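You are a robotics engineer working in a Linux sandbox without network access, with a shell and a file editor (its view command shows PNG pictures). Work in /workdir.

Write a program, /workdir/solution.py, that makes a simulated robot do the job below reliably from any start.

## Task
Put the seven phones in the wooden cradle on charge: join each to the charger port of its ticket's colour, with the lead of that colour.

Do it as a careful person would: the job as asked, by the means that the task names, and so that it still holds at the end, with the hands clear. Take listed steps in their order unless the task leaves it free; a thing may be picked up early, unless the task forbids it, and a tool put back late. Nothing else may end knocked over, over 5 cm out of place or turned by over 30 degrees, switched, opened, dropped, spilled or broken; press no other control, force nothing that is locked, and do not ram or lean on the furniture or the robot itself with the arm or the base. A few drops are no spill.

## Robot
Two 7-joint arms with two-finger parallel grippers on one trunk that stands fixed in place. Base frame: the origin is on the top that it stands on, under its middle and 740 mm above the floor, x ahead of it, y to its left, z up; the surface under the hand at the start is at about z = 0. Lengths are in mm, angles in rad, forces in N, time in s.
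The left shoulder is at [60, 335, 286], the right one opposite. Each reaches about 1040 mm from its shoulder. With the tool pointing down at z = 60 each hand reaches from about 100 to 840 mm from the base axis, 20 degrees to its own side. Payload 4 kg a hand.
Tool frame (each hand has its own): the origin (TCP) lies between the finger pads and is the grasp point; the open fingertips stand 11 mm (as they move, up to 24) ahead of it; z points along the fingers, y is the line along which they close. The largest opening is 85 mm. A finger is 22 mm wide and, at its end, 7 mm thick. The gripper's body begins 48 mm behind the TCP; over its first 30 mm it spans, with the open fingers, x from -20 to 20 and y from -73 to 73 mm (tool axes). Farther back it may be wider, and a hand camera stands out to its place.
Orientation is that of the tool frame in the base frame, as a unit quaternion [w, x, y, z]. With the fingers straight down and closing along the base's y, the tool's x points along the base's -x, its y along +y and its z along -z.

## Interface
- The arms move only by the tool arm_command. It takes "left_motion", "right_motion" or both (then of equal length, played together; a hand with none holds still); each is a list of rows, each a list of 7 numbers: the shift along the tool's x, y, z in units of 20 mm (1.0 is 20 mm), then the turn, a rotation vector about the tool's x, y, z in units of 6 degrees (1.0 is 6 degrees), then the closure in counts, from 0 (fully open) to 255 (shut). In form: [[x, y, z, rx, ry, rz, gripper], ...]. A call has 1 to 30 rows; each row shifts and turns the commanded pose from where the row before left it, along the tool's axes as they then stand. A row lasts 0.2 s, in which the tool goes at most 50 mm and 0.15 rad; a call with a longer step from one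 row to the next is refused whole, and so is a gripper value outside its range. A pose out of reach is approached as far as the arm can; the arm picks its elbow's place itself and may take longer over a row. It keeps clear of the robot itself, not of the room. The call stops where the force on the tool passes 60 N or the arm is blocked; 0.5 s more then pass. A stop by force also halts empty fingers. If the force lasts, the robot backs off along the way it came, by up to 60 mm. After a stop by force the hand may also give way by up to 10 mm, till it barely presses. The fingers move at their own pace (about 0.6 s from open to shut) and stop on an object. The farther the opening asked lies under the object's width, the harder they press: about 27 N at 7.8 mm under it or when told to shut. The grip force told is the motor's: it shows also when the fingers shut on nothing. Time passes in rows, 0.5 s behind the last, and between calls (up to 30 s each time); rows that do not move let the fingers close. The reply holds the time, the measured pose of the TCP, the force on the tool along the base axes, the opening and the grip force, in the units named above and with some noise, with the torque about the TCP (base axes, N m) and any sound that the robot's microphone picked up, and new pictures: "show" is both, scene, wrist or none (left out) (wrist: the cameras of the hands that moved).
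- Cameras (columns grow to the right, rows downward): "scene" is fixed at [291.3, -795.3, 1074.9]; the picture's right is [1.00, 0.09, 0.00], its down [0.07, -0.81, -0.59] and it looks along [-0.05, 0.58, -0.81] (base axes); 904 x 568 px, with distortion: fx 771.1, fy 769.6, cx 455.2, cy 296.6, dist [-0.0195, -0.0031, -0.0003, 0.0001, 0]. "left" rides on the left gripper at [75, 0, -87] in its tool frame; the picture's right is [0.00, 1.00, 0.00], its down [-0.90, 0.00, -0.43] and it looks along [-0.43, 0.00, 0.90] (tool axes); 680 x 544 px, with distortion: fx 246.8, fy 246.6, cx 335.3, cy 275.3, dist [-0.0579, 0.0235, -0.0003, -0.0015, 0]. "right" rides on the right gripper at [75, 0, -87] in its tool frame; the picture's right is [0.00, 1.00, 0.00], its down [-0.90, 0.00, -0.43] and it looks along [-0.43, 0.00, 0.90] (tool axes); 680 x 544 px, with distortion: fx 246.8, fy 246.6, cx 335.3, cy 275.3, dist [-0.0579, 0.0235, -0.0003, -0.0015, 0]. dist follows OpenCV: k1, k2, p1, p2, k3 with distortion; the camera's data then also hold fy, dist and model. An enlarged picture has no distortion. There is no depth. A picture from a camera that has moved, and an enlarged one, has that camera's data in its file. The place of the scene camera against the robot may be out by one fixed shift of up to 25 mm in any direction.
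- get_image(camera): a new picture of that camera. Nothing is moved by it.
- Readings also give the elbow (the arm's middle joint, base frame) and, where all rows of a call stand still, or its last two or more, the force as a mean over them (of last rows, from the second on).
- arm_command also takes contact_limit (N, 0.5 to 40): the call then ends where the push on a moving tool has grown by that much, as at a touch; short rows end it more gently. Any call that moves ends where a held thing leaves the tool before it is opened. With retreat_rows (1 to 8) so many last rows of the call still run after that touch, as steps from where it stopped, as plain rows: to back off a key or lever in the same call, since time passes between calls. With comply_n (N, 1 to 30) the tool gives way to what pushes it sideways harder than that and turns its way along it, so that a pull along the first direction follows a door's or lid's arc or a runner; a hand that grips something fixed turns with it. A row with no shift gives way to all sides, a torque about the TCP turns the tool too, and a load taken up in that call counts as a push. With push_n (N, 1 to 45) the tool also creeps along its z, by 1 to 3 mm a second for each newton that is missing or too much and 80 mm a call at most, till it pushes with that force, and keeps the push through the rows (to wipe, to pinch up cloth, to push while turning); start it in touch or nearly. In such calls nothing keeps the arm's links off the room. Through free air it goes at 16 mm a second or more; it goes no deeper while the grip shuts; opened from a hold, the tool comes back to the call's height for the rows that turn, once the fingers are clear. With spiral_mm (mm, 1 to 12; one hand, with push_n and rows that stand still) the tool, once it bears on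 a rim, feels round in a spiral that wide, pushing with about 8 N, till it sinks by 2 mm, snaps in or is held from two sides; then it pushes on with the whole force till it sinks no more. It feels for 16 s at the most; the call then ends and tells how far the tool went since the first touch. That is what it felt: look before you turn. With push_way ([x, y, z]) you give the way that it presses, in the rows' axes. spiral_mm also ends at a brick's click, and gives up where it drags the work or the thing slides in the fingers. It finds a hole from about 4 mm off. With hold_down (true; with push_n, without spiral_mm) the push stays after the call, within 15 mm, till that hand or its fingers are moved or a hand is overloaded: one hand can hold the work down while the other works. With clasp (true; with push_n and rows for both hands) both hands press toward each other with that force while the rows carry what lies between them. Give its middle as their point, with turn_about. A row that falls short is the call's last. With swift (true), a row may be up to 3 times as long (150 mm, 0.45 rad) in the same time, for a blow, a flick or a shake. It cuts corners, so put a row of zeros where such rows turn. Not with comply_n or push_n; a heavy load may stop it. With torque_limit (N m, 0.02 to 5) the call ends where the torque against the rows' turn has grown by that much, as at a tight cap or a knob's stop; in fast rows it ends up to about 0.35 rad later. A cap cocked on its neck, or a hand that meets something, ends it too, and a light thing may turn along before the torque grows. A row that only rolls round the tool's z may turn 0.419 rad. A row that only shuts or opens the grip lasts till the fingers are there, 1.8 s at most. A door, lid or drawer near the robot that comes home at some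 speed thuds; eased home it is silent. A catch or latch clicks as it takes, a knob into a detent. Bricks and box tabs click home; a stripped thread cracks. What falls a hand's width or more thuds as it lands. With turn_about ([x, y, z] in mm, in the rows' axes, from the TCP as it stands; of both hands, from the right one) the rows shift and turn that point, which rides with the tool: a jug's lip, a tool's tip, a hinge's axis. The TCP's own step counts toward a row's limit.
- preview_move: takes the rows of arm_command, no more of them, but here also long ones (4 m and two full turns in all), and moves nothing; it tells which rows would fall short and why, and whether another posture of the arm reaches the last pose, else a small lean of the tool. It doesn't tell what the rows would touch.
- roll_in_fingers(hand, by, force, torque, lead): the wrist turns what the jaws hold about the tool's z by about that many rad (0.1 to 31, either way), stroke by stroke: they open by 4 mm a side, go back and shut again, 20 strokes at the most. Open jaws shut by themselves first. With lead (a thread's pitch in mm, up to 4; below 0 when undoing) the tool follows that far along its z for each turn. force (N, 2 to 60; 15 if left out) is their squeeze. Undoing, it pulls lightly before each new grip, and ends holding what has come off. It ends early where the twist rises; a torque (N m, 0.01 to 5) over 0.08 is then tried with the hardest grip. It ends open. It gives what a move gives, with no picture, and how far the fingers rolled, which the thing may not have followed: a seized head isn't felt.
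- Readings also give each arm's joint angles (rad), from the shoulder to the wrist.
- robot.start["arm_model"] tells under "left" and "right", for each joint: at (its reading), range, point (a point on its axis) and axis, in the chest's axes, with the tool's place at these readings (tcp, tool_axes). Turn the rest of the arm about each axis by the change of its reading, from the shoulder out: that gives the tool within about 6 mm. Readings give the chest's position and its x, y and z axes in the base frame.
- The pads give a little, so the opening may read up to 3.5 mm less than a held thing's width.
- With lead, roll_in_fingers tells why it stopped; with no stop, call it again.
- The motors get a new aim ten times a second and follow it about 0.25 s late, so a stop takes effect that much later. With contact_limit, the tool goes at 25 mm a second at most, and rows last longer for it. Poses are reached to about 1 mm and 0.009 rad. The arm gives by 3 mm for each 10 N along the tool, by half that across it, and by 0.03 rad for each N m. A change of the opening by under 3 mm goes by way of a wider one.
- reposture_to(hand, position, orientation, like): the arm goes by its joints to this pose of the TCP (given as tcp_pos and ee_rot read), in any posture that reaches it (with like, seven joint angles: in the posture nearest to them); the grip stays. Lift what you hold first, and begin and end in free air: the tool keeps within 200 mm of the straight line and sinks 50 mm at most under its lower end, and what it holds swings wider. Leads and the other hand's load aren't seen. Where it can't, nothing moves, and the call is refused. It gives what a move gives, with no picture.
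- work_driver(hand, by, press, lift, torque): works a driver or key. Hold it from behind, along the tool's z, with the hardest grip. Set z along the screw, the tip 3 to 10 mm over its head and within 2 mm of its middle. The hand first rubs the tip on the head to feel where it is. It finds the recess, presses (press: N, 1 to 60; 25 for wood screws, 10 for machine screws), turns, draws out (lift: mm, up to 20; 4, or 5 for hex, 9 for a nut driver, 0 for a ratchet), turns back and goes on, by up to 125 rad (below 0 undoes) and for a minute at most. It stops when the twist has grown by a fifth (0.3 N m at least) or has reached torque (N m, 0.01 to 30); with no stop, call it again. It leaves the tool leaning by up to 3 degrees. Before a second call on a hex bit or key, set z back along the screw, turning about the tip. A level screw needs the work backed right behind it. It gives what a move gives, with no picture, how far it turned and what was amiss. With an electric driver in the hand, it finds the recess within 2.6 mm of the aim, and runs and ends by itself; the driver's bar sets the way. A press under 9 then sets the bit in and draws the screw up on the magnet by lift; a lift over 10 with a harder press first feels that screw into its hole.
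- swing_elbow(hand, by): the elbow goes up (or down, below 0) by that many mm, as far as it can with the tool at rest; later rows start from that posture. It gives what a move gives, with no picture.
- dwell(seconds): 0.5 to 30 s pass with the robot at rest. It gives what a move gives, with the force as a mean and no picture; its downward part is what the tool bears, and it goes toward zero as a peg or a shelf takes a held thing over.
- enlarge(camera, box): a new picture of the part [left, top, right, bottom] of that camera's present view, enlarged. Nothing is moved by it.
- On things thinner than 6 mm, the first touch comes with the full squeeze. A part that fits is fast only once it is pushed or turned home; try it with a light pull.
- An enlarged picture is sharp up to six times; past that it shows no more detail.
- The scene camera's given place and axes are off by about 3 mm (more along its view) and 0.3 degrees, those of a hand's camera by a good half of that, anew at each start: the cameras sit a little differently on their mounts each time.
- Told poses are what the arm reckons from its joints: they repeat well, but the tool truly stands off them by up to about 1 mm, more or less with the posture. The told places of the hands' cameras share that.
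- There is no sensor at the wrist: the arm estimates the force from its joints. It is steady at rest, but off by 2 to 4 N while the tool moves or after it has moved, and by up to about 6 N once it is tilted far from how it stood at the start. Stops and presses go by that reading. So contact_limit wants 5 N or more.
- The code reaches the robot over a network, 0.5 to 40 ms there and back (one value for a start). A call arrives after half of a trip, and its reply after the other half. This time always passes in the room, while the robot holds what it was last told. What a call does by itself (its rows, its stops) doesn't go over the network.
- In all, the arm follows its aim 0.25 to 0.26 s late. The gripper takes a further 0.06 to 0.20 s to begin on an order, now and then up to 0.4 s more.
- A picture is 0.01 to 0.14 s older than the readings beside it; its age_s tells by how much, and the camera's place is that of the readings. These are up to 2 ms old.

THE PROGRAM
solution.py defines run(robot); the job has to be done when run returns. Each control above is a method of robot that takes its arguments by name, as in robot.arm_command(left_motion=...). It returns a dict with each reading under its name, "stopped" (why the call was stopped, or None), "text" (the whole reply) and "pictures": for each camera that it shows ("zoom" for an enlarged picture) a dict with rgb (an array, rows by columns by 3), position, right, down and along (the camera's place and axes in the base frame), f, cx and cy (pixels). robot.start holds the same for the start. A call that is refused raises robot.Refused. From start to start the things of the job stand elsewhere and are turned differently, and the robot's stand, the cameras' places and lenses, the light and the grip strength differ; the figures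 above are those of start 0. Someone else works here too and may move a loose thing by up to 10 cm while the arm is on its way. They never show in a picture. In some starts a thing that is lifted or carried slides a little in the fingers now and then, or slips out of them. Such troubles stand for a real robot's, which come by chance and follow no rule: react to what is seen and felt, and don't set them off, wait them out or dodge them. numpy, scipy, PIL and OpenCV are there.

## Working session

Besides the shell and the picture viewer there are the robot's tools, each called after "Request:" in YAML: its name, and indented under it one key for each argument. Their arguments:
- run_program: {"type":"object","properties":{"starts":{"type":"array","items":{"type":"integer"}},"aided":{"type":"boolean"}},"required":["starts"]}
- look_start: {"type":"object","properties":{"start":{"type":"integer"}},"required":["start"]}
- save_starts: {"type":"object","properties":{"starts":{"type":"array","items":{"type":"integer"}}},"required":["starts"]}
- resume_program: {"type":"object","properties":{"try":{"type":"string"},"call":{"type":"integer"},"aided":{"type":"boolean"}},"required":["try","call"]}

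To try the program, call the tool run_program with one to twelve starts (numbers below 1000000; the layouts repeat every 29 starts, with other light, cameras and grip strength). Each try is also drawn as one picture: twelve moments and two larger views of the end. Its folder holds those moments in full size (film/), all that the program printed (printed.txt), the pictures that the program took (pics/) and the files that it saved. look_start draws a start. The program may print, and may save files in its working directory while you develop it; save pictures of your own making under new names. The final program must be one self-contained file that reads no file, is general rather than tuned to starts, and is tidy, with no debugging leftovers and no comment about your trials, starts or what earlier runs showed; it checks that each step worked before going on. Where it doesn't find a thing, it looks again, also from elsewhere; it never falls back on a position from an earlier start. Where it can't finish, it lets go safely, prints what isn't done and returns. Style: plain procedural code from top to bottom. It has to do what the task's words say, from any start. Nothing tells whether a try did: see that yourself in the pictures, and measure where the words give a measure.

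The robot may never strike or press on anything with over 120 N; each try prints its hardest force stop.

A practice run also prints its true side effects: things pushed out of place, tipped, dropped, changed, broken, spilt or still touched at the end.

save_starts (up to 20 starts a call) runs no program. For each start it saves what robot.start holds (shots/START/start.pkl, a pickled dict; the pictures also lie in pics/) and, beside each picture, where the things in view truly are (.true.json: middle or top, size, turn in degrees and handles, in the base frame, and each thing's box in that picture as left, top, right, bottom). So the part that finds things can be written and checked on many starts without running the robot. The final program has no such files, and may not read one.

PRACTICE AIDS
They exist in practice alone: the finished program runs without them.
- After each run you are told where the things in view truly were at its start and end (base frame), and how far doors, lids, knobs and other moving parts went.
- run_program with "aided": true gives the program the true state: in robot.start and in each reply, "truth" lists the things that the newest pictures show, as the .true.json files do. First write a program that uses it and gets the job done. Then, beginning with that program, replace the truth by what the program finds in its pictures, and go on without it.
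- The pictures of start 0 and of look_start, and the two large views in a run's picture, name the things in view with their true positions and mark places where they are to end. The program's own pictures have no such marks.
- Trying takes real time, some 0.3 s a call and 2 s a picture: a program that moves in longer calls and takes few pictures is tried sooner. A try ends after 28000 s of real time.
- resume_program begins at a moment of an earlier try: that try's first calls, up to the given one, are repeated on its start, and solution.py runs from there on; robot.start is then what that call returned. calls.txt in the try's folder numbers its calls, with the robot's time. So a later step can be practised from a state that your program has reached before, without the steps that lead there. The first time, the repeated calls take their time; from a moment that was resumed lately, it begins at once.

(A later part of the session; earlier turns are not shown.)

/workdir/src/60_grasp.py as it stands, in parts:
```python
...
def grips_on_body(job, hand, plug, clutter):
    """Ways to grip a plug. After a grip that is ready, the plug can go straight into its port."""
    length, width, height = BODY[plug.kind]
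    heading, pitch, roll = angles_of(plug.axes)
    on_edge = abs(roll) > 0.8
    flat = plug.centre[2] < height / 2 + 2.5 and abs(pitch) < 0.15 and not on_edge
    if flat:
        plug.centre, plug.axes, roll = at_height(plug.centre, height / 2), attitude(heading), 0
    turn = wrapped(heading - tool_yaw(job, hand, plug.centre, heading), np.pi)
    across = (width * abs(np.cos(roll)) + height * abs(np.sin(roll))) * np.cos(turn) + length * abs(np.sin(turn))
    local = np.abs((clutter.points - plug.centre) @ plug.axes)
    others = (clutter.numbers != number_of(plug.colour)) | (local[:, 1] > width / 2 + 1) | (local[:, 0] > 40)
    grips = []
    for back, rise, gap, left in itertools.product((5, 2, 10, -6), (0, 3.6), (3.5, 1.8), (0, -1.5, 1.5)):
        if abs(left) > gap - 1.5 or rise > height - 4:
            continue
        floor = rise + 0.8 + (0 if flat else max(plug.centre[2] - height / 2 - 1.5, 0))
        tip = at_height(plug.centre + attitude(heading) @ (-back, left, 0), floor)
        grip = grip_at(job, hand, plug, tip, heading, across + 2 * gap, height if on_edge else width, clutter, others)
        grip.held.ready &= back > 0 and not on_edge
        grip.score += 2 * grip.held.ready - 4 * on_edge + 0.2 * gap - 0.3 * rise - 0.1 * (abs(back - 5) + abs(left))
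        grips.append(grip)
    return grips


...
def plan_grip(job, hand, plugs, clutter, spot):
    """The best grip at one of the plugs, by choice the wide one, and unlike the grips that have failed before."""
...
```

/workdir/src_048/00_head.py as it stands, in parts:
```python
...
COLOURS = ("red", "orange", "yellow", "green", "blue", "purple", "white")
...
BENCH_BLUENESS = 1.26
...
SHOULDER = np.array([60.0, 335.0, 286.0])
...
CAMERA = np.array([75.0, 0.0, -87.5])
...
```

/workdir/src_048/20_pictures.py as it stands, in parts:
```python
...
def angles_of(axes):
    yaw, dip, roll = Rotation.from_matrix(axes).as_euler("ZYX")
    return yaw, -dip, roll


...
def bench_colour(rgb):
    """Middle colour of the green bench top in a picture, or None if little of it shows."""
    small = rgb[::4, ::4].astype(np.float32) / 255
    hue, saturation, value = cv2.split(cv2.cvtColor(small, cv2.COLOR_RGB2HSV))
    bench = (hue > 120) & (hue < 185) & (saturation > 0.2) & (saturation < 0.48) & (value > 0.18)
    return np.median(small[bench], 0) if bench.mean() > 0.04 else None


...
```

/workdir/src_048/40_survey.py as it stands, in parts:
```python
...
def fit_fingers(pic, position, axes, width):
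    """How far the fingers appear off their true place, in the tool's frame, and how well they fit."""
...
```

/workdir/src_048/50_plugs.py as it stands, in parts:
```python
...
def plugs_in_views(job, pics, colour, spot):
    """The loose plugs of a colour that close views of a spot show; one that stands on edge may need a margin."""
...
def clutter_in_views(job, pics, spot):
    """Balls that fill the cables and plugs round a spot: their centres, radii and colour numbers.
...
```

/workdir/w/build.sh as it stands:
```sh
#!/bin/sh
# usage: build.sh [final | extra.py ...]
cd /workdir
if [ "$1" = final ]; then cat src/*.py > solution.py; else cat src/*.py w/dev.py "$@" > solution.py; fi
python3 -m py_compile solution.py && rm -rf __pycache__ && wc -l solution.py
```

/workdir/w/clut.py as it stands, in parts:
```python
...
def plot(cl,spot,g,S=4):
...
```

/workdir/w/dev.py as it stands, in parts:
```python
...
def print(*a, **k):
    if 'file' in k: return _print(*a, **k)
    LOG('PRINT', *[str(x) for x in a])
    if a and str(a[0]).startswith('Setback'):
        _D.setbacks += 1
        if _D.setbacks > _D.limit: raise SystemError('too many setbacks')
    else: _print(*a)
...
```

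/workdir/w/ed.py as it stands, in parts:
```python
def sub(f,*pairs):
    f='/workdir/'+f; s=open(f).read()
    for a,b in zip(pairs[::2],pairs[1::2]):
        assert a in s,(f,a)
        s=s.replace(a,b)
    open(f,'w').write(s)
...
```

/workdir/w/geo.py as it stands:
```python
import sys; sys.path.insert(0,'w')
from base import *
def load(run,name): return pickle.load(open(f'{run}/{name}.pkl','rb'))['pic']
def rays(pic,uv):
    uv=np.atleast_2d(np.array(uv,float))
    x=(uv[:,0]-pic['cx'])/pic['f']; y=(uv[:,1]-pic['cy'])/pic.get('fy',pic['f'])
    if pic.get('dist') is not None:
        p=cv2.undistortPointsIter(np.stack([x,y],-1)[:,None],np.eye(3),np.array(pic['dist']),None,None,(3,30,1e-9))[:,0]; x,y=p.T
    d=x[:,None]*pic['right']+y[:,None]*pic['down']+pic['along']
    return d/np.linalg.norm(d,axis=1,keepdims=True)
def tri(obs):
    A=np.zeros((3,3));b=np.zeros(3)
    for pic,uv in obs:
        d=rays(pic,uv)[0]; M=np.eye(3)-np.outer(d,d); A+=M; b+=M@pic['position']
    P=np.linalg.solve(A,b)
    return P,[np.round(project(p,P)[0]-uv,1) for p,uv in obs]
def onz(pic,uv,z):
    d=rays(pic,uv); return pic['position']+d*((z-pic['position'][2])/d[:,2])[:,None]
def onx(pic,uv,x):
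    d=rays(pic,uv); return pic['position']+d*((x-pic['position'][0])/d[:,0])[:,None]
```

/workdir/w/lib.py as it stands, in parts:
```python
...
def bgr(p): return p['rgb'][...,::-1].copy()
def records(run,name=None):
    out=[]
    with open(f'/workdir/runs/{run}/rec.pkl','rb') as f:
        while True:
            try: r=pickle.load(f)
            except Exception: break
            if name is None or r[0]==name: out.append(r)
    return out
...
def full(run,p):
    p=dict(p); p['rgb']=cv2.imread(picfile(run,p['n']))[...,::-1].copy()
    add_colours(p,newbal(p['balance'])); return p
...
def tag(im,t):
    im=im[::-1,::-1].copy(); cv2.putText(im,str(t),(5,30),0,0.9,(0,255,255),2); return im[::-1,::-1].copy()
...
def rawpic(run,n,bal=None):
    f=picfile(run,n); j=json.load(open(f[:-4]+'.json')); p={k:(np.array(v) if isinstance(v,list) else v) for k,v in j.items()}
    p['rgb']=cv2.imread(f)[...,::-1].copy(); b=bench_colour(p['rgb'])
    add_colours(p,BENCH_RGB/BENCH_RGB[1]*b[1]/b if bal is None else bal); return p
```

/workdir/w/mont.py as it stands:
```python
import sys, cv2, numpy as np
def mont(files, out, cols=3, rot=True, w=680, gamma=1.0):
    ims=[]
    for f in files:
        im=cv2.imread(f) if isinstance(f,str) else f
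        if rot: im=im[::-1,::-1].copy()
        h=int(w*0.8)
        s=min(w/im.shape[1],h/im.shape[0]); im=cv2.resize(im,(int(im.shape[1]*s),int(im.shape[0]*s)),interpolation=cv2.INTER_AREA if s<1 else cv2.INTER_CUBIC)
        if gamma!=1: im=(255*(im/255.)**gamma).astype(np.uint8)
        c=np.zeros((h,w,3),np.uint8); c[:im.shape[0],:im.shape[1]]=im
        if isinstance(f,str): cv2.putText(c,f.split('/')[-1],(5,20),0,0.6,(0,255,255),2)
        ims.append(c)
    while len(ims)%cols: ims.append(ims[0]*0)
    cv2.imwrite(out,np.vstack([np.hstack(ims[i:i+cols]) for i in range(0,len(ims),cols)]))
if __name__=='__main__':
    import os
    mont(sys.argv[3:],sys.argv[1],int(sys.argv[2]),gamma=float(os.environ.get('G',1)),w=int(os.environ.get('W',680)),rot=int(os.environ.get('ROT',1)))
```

View /workdir/w/m1.png

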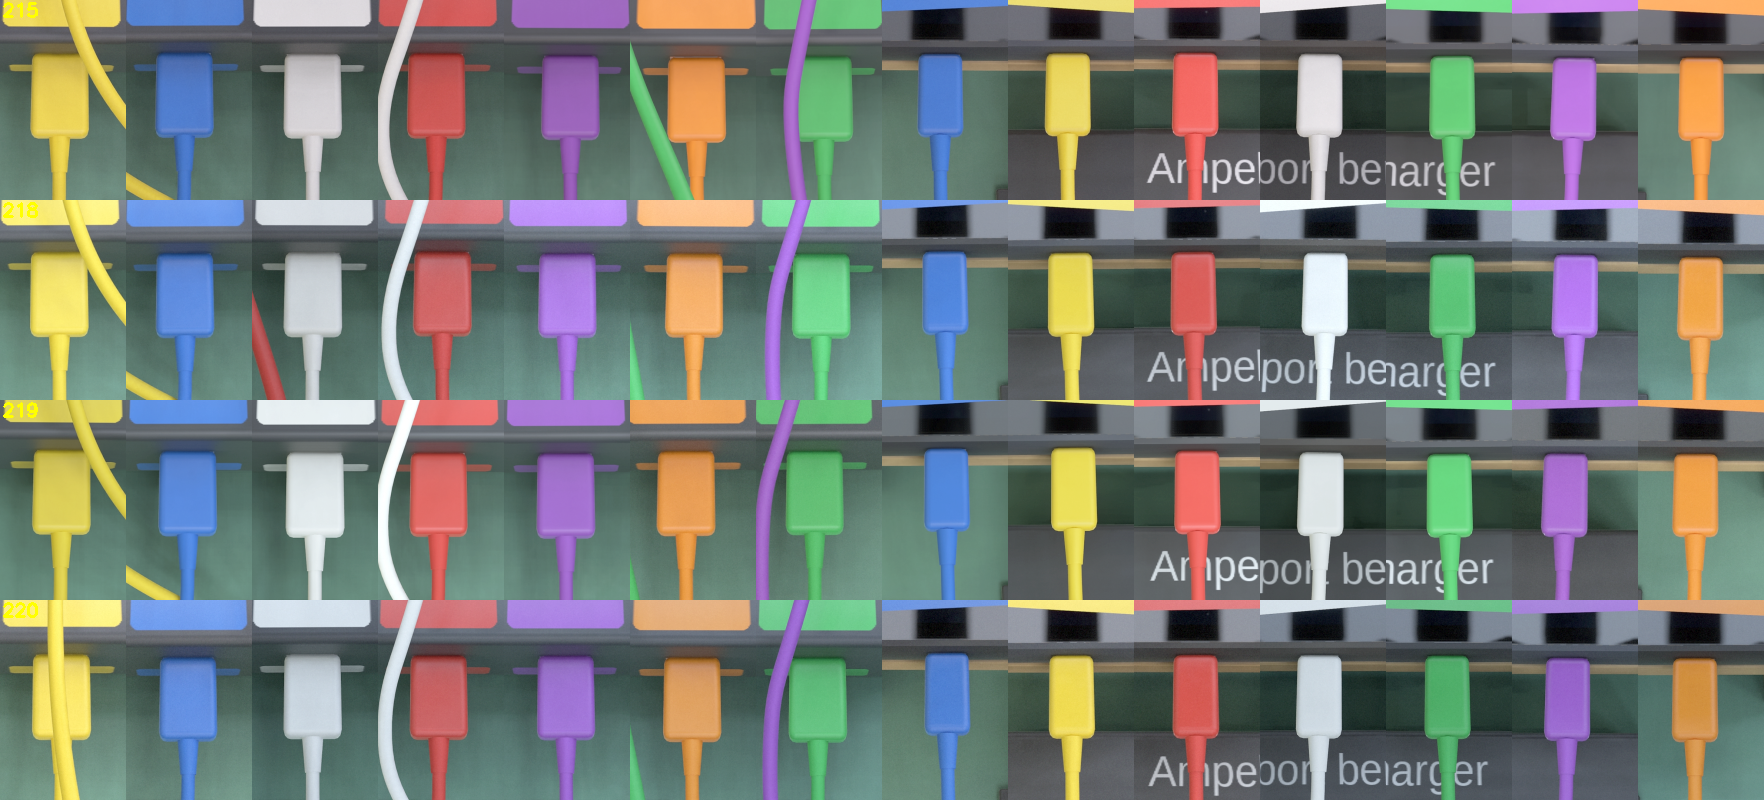

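View /workdir/w/m2.png

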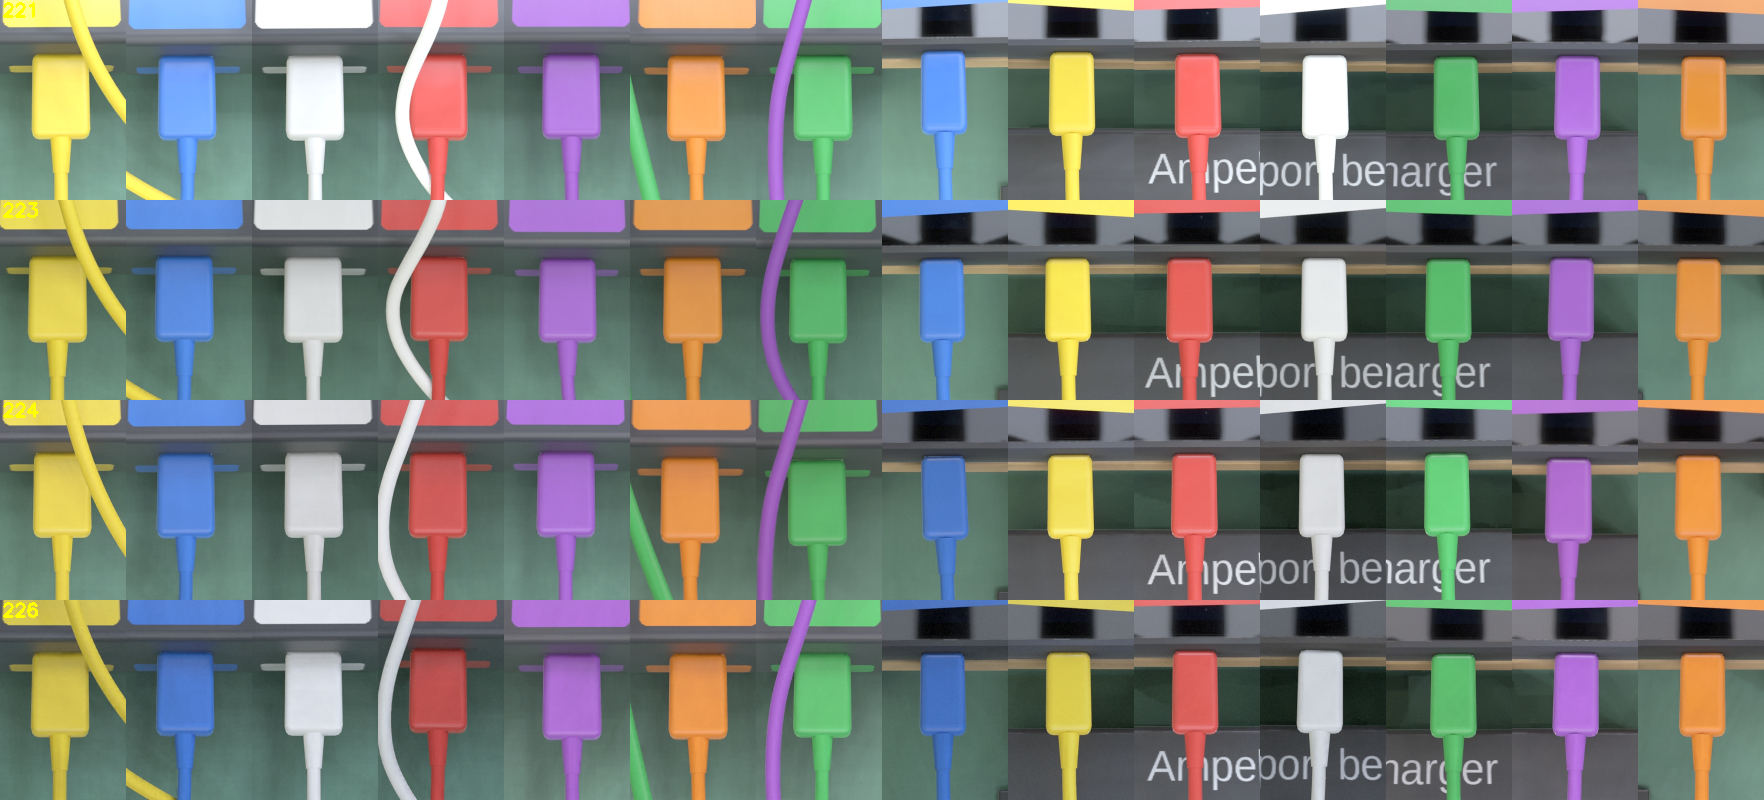

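View /workdir/w/m3.png

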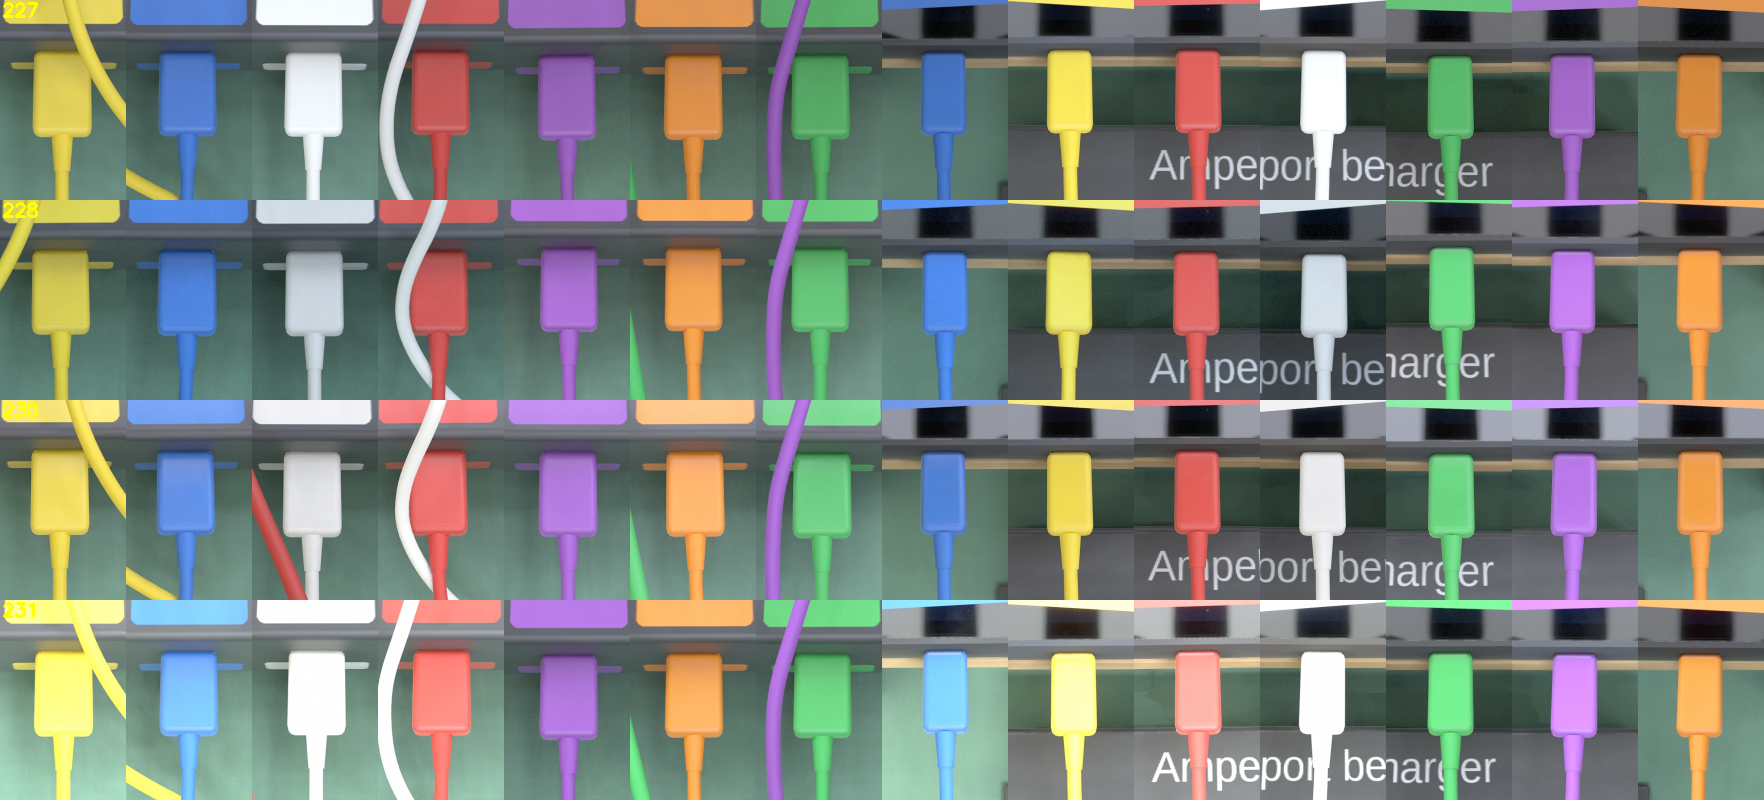

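View /workdir/w/m.png

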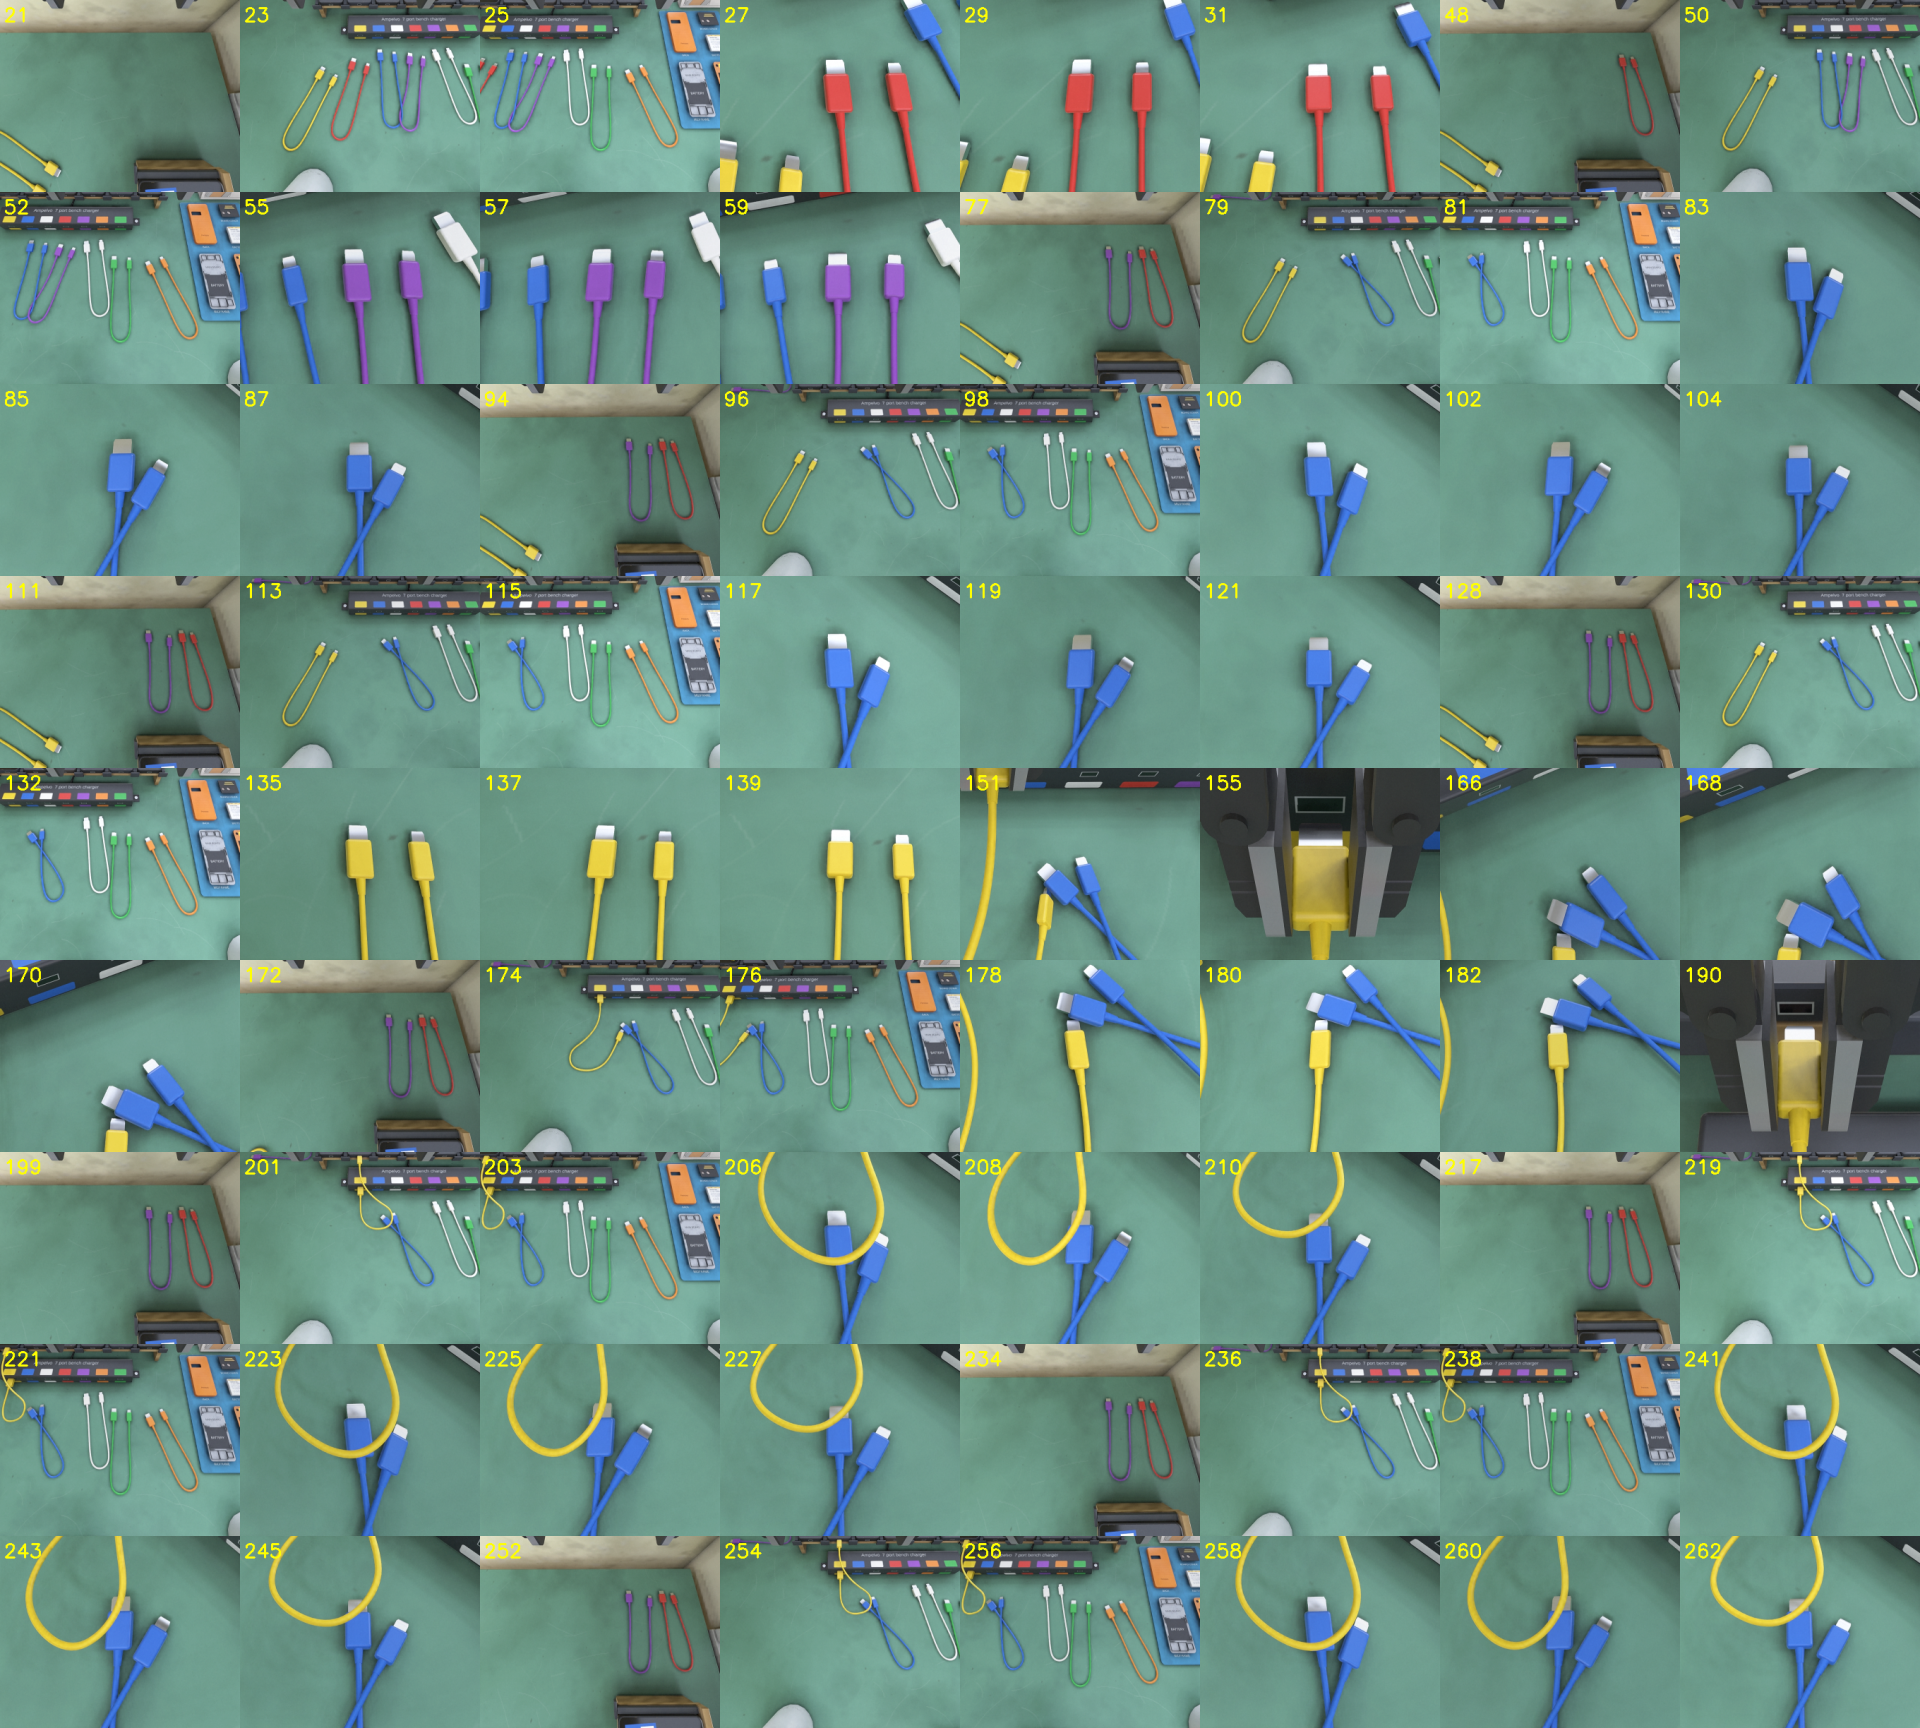

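```bash
cd /workdir; cat w/resume.py; cat w/clut.py; sed -n 83,128p runs/050_start224/calls.txt | tr '\n' ';'; cat runs/050_start224/pics/005_zoom.json
```

```text
# usage: resume.py RUN CALL body.py  -> builds solution.py that restores the job as it was at CALL and runs body(job)
from lib import *
import base64,subprocess
run,n,body=sys.argv[1],int(sys.argv[2]),sys.argv[3]
jobs=[r for r in records(run) if r[3] and hasattr(r[3][0],'hands') and r[1]<=n]
r=max(jobs,key=lambda r:r[1]); print('job from',r[0],r[1])
open('/workdir/w/_res.py','w').write('''
import base64 as _b64
def _run(robot):
    job = _pickle.loads(_b64.b64decode(%r))
    pics = {h.name: robot.r.get_image(camera=h.name)["pictures"][h.name] for h in job.hands}
    _D.n = %d + 2; _D.wall = job.charger.centre[1] + 500
    for h in job.hands:
        h.robot, h.lens, h.doubts_seats = robot, pics[h.name], False
        take_readings(h, robot.r.dwell(seconds=0.5)); _D.n += 1
    job.setbacks = (Setback, robot.Refused)
    if not hasattr(job, 'leads'): job.leads = {c: SimpleNamespace(steps=0, tries=0, lowered=0, put_aside=0, twisted=False) for c in COLOURS}
    body(job)
'''%(base64.b64encode(pickle.dumps(r[3][0])).decode(),n)+open(body).read())
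subprocess.run(['/workdir/w/build.sh','w/_res.py'])
from lib import *
# usage: clut.py 041s189:512 ... : views with the clutter drawn, and a top/side plot
def get(run,n):
    R=records(run)
    pv=[r for r in R if r[0]=='plugs_in_views' and r[2]==n][0]
    pg=[r for r in R if r[0]=='plan_grip' and r[2]==n][0]
    job,pics,colour,spot=pv[3]
    return job,[full(run,p) for p in pics],colour,spot,pg
def plot(cl,spot,g,S=4):
    im=np.full((544,680,3),40,np.uint8)
    for p,r,k in sorted(zip(map(tuple,cl.points),cl.radii,cl.numbers),key=lambda t:t[0][2]):
        d=np.array(p)-spot
        col=tuple(int(c*(0.45+0.55*min(p[2],60)/60)) for c in PAL[k])
        cv2.circle(im,(int(340-S*d[1]),int(272-S*d[0])),max(int(r*S*0.6),1),col,-1)
    for p in cl.arcs:
        d=p-spot; cv2.circle(im,(int(340-S*d[1]),int(272-S*d[0])),2,(255,0,255),-1)
    if g is not None:
        a=g.position-spot; b=a+g.aside; cv2.line(im,(int(340-S*a[1]),int(272-S*a[0])),(int(340-S*b[1]),int(272-S*b[0])),(255,255,0),2)
        for s in (-1,1):
            c=np.array([g.position+g.axes@(u,s*(g.opening/2+v),FINGERTIP) for u,v in ((-11,0),(11,0),(11,7),(-11,7))])-spot
            cv2.polylines(im,[np.stack([340-S*c[:,1],272-S*c[:,0]],1).astype(np.int32)],True,(255,255,255),1)
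    hi=np.vstack([cl.points[cl.points[:,2]>10],cl.arcs])
    for p in hi[::max(len(hi)//10,1)]:
        d=p-spot; cv2.putText(im,'%d'%p[2],(int(346-S*d[1]),int(272-S*d[0])),0,0.45,(255,255,255),1)
    return im[::-1,::-1].copy()
if __name__=='__main__':
    L=[]
    for a in sys.argv[1:]:
        run,ns=a.split(':'); run=os.path.basename(glob.glob('/workdir/runs/'+run.replace('s','_start'))[0])
        for n in map(int,ns.split(',')):
            job,pics,colour,spot,pg=get(run,n)
            cl=clutter_in_views(job,pics,spot)
            L+=[tag(bgr(p),a) for p in pics]+[plot(cl,spot,plan_grip(job,pg[3][1],pg[3][2],cl,spot))]
    mont(L,'/workdir/w/m.png',4,w=480,gamma=0.85)
83 164.6 s enlarge;84 166.1 s arm_command;85 166.2 s enlarge;86 167.5 s arm_command;87 167.5 s enlarge;88 169.5 s arm_command;89 172.6 s arm_command;90 173.4 s arm_command;91 175.3 s arm_command;92 176.9 s arm_command;93 179.6 s arm_command;94 179.6 s enlarge;95 183.2 s arm_command;96 183.2 s enlarge;97 185.6 s arm_command;98 185.7 s enlarge;99 188.6 s arm_command;100 188.6 s enlarge;101 190.1 s arm_command;102 190.2 s enlarge;103 191.5 s arm_command;104 191.5 s enlarge;105 193.5 s arm_command;106 196.6 s arm_command;107 197.4 s arm_command;108 199.1 s arm_command;109 200.7 s arm_command;110 203.4 s arm_command;111 203.4 s enlarge;112 207.0 s arm_command;113 207.1 s enlarge;114 209.4 s arm_command;115 209.4 s enlarge;116 212.3 s arm_command;117 212.4 s enlarge;118 213.9 s arm_command;119 213.9 s enlarge;120 215.2 s arm_command;121 215.3 s enlarge;122 218.0 s arm_command;123 221.1 s arm_command;124 221.8 s arm_command;125 223.3 s arm_command;126 224.9 s arm_command;127 228.0 s arm_command;128 228.1 s enlarge;{"position": [174.3, 200.9, 218.2], "right": [0.0038, 1.0, 0.0013], "down": [0.904, -0.0039,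 0.4275], "along": [0.4275, -0.0005, -0.904], "f": 1074.3, "cx": 340.5, "cy": 85.4, "age_s": 0.038}
```

```bash
cd /workdir; cat > w/t_224.py <<'E'
from lib import *
from clut import plot
import lib
def rebuild(run,face,mid,seated=()):
    p=rawpic(run,4,np.ones(3)); b=bench_colour(p['rgb']); bal=(b[2]/b[0]/BENCH_BLUENESS)**np.array([0.5,0,-0.5])
    def tool(p):
        y=p['right']; x=-0.903*p['down']-0.43*p['along']; x-=y*(x@y); x/=np.linalg.norm(x); a=np.stack([x,y,np.cross(x,y)],1)
        return p['position']-a@CAMERA,a
    pos,ax=tool(p); err,share=max((fit_fingers(p,pos,ax,w) for w in (18.3,)),key=lambda t:t[1]); print('cal',pos,err,share)
    def pic(n):
        q=rawpic(run,n,bal); q['position']=q['position']-tool(q)[1]@err; return q
    W=dict(zip(('yellow','blue','white','red','purple','orange','green'),range(3,-4,-1))); N=dict(zip(('blue','yellow','red','white','green','purple','orange'),range(3,-4,-1)))
    ports={(c,'wide'):SimpleNamespace(centre=np.array([face,mid+50.*k,26]),axes=np.eye(3)) for c,k in W.items()}
    ports.update({(c,'narrow'):SimpleNamespace(centre=np.array([face+69,mid+76.*k,72.5]),axes=np.eye(3)) for c,k in N.items()})
    hand=SimpleNamespace(side=1,shoulder=SHOULDER)
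    job=SimpleNamespace(ports=ports,charger=SimpleNamespace(centre=np.array([face,mid,26.]),axes=np.eye(3)),seated=set(seated),missed=[],hands=[hand],leads={c:SimpleNamespace(twisted=False) for c in COLOURS})
    return job,hand,pic
def spot_of(p,h=3):
    H,Wd=p['grey'].shape; ray=p['along']+(Wd/2-p['cx'])/p['f']*p['right']+(H/2-p['cy'])/p['f']*p['down']
    return p['position']+ray*(h-p['position'][2])/ray[2]
if __name__=='__main__':
    run='050_start224'; job,hand,pic=rebuild(run,400.,80.); L=[]
    for n in (83,100,117,206,223,241,258):
        if n==206: job.seated={('yellow','wide'),('yellow','narrow')}
        pics=[pic(n+k) for k in (0,2,4)]; spot=spot_of(pics[2])
        plugs=plugs_in_views(job,pics,'blue',spot); cl=clutter_in_views(job,pics,spot); g=plan_grip(job,hand,plugs,cl,spot)
        print(n,[(p.kind,p.centre.round(1),np.degrees(angles_of(p.axes)).round(),round(p.score,2)) for p in plugs]); print('   ',g.held.kind,g.held.width,g.position,g.opening,round(g.room,2),round(g.score,2),g.held.centre)
        job.missed.append(g.position)
        if n in (83,100,117,206): L+=[tag(bgr(pics[2]),n),plot(cl,spot,g,S=6)]
    mont(L,'/workdir/w/m.png',4,w=480,gamma=0.85)
E
python3 w/t_224.py
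```

```text
cal [249.06 200.73 130.5 ] [ 0.84  0.23 -2.3 ] 0.9162959292997559
83 [('wide', array([309.4, 159.5,   4. ]), array([43., -0.,  0.]), np.float64(0.76)), ('narrow', array([314.3, 139.7,   3. ]), array([13., -0.,  0.]), np.float64(0.72))]
    wide 16.0 [312.76 164.71  24.7 ] 23.000000000000004 -3.44 -1.99 [ 6.  -0.  20.7]
100 [('narrow', array([316.3, 137.5,   3. ]), array([13., -0.,  0.]), np.float64(0.84)), ('wide', array([309.5, 159.4,   4. ]), array([43., -0.,  0.]), np.float64(0.66))]
    wide 16.0 [313.93 163.43  24.7 ] 19.6 -0.9 -1.32 [ 6.  -0.  20.7]
117 [('wide', array([309.4, 159.5,   4. ]), array([43., -0.,  0.]), np.float64(0.8)), ('narrow', array([316.1, 136.9,   3. ]), array([10., -0.,  0.]), np.float64(0.66))]
    narrow 12.5 [311.43 134.49  24.7 ] 19.5 -3.59 -1.24 [-5.   0.  21.7]
206 [('narrow', array([316.4, 138.3,   3. ]), array([12., -0.,  0.]), np.float64(0.58)), ('wide', array([309.4, 160.3,   4. ]), array([43., -0.,  0.]), np.float64(0.49))]
    narrow 12.5 [314.4  137.86  24.7 ] 16.1 -1.25 -0.76 [-2.   0.  21.7]
223 [('narrow', array([316.1, 138.7,   3. ]), array([12., -0.,  0.]), np.float64(0.62)), ('wide', array([309.2, 160.4,   4. ]), array([43., -0.,  0.]), np.float64(0.54))]
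    wide 3.0 [275.93 129.15  24.2 ] 10.6 -2.93 -1.74 [-45.3   0.   20.2]
241 [('narrow', array([316.1, 139.2,   3. ]), array([13., -0.,  0.]), np.float64(0.69)), ('wide', array([309.3, 160.5,   4. ]), array([43., -0.,  0.]), np.float64(0.47))]
    narrow 12.5 [314.19 138.7   24.7 ] 16.1 -2.08 -3.42 [-2.   0.  21.7]
258 [('narrow', array([315.9, 139.5,   3. ]), array([13., -0.,  0.]), np.float64(0.77)), ('wide', array([308.8, 161.2,   4. ]), array([43., -0.,  0.]), np.float64(0.57))]
    wide 16.0 [312.11 166.41  28.3 ] 23.00000000000001 -0.51 -3.01 [ 6.  -0.  24.3]
```

View /workdir/w/m.png

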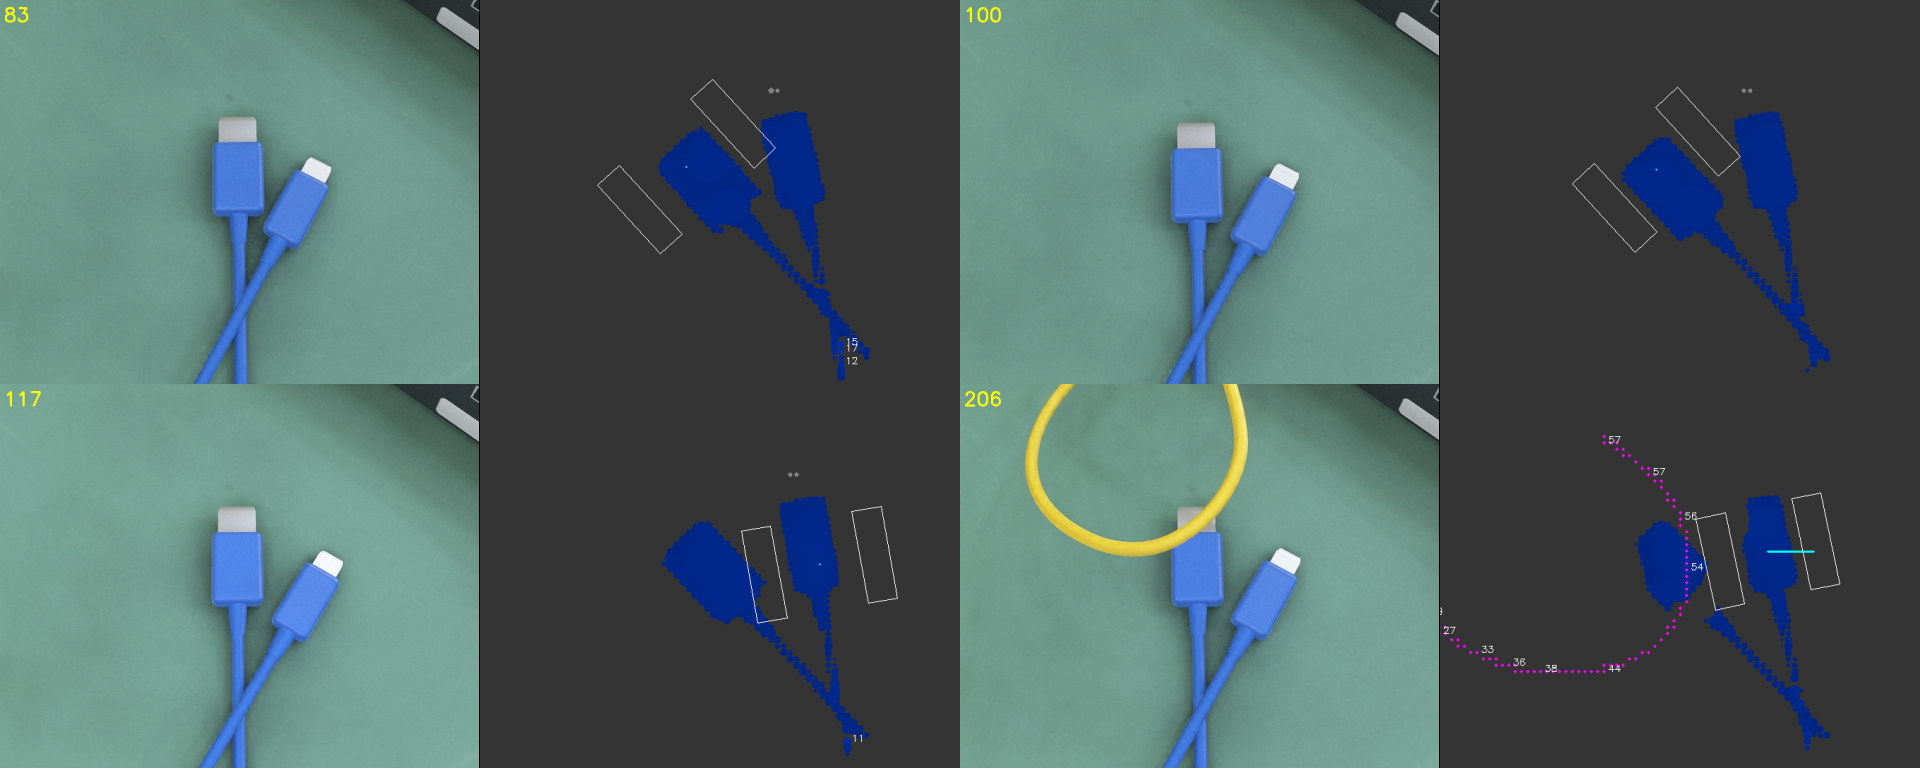

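```bash
cd /workdir; python3 - <<'E'
import glob,re,os
import numpy as np
R=[]
for f in sorted(glob.glob('runs/0[2-4]*/log.txt')):
    if int(f[5:8])<22: continue
    plans=[]
    for l in open(f):
        if '>work_on' in l: plans=[]
        if 'plan_grip' in l and 'room=' in l:
            m=re.search(r'opening=([\d.]+).*held=<(\w+) (\w+) width=([\d.]+) ready=(\w+) \[([^\]]*)\].*room=([-\d.]+) score=([-\d.]+)',l)
            if m: plans.append((float(m[8]),float(m[7]),float(m[4]),m[5]=='True',float(m[6].split()[0]),float(m[1])-float(m[4])))
        if plans and ('picked w' in l or 'lead missed' in l):
            R.append((*max(plans),'missed' in l,f)); plans=[]
print(len(R))
for body in (True,False):
  for lo,hi in ((-30,-6),(-6,-4),(-4,-3),(-3,-2),(-2,-1),(-1,0),(0,1),(1,2),(2,3)):
    S=[r for r in R if lo<=r[1]<hi and (r[2]>5)==body]
    print('body' if body else 'cable',lo,hi,len(S),'missed',sum(r[6] for r in S),'| small gap',sum(r[5]<5 for r in S),sum(r[6] for r in S if r[5]<5))
print([(r[7][5:17],round(r[1],1),r[6]) for r in R if r[2]>5 and r[4]>3])
E
```

```text
1381
body -30 -6 1 missed 1 | small gap 0 0
body -6 -4 1 missed 1 | small gap 0 0
body -4 -3 1 missed 1 | small gap 0 0
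body -3 -2 3 missed 2 | small gap 0 0
body -2 -1 3 missed 1 | small gap 0 0
body -1 0 4 missed 1 | small gap 1 0
body 0 1 7 missed 1 | small gap 4 0
body 1 2 12 missed 0 | small gap 3 0
body 2 3 1285 missed 8 | small gap 2 0
cable -30 -6 0 missed 0 | small gap 0 0
cable -6 -4 0 missed 0 | small gap 0 0
cable -4 -3 0 missed 0 | small gap 0 0
cable -3 -2 0 missed 0 | small gap 0 0
cable -2 -1 0 missed 0 | small gap 0 0
cable -1 0 0 missed 0 | small gap 0 0
cable 0 1 3 missed 0 | small gap 1 0
cable 1 2 2 missed 0 | small gap 0 0
cable 2 3 59 missed 4 | small gap 3 0
[('031_start136', -0.6, False), ('031_start137', -3.2, True), ('031_start141', 2.5, False), ('031_start142', -1.6, False), ('032_start156', 0.0, False), ('032_start167', 2.5, False), ('041_start185', 1.3, False), ('041_start192', 2.5, False), ('041_start194', -2.1, True)]
```

```bash
cd /workdir; cp -r src src_049; python3 - <<'E'
import sys; sys.path.insert(0,'w')
from ed import sub
sub('src/60_grasp.py', "itertools.product((5, 2, 10, -6), ", "itertools.product((5, 2, 10, -6, -12), ")
E
python3 w/t_224.py | grep -v "array"; cp w/m.png w/m1.png
cat > w/t_tight.py <<'E'
from lib import *
import lib,re
src_old=open('/workdir/src_049/60_grasp.py').read(); src_new=open('/workdir/src/60_grasp.py').read()
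def planner(src):
    ns=dict(vars(lib)); exec(src,ns); return ns['plan_grip']
old,new=planner(src_old),planner(src_new)
from clut import plot
L=[]
for f in sorted(glob.glob('/workdir/runs/0[34]*/log.txt')):
    run=f.split('/')[3]; ns=[]
    for l in open(f):
        m=re.search(r'^#(\d+).*plan_grip.*room=([-\d.]+) ',l)
        if m and float(m[2])<1: ns.append(int(m[1]))
    if not ns or int(run[:3]) in (33,34,47,48): continue
    R=records(run)
    for n in ns:
        try:
            job,pics,colour,spot=[r for r in R if r[0]=='plugs_in_views' and r[2]==n][0][3]; pg=[r for r in R if r[0]=='plan_grip' and r[2]==n][0][3]
            pics=[full(run,p) for p in pics]; cl=clutter_in_views(job,pics,spot)
            a,b=(p(job,pg[1],pg[2],cl,spot) for p in (old,new))
        except Exception as e: print(run,n,'err',repr(e)[:60]); continue
        if a is None or b is None: continue
        if np.linalg.norm(a.position-b.position)>0.1:
            d=lambda g:(g.held.kind,g.held.width,g.held.ready,round(g.held.centre[0]),round(g.room,1),round(g.score,1))
            print(run,n,d(a),'->',d(b)); L+=[tag(bgr(pics[2]),run[9:]+' '+str(n)),plot(cl,spot,b,S=6)]
if L: mont(L[:24],'/workdir/w/m.png',6,w=320,gamma=0.85)
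E
python3 w/t_tight.py | sed 's/np.float64//g; s/np.True_/T/g; s/np.False_/F/g'
```

```text
cal [249.06 200.73 130.5 ] [ 0.84  0.23 -2.3 ] 0.9162959292997559
    wide 16.0 [317.18 168.77  24.7 ] 23.000000000000004 -0.38 0.47 [12.  -0.  20.7]
    wide 16.0 [318.35 167.49  24.7 ] 19.6 2.14 1.12 [12.   0.  20.7]
    wide 16.0 [317.27 168.74  24.7 ] 23.000000000000004 2.5 -0.33 [12.  -0.  20.7]
    narrow 12.5 [314.71 136.39  24.7 ] 19.5 -1.45 0.55 [-2.   0.  21.7]
    wide 3.0 [275.93 129.15  24.2 ] 10.6 -2.93 -1.68 [-45.3   0.   20.2]
    narrow 12.5 [314.19 138.7   24.7 ] 16.1 -2.08 -1.94 [-2.   0.  21.7]
    wide 16.0 [316.48 170.52  28.3 ] 23.00000000000001 2.38 -1.87 [12.  -0.  24.3]
031_start137 87 ('wide', (16.0), F, 6, (-3.2), (-1.8)) -> ('wide', (16.0), F, 12, (1.5), (1.3))
031_start137 104 ('wide', (16.0), T, -2, (-6.7), (-3.5)) -> ('wide', (16.0), F, 12, (-0.5), (-0.8))
031_start142 446 ('narrow', (12.5), F, 6, (-1.6), (-2.0)) -> ('narrow', (12.5), F, 12, (2.5), (1.5))
032_start166 87 ('wide', (16.0), T, -2, (-6.2), (-2.0)) -> ('wide', (16.0), F, 12, (1.2), (0.9))
041_start192 250 ('narrow', 3.0, False, -55, (0.1), (-0.7)) -> ('narrow', (12.5), F, 12, (0.8), (-0.5))
```

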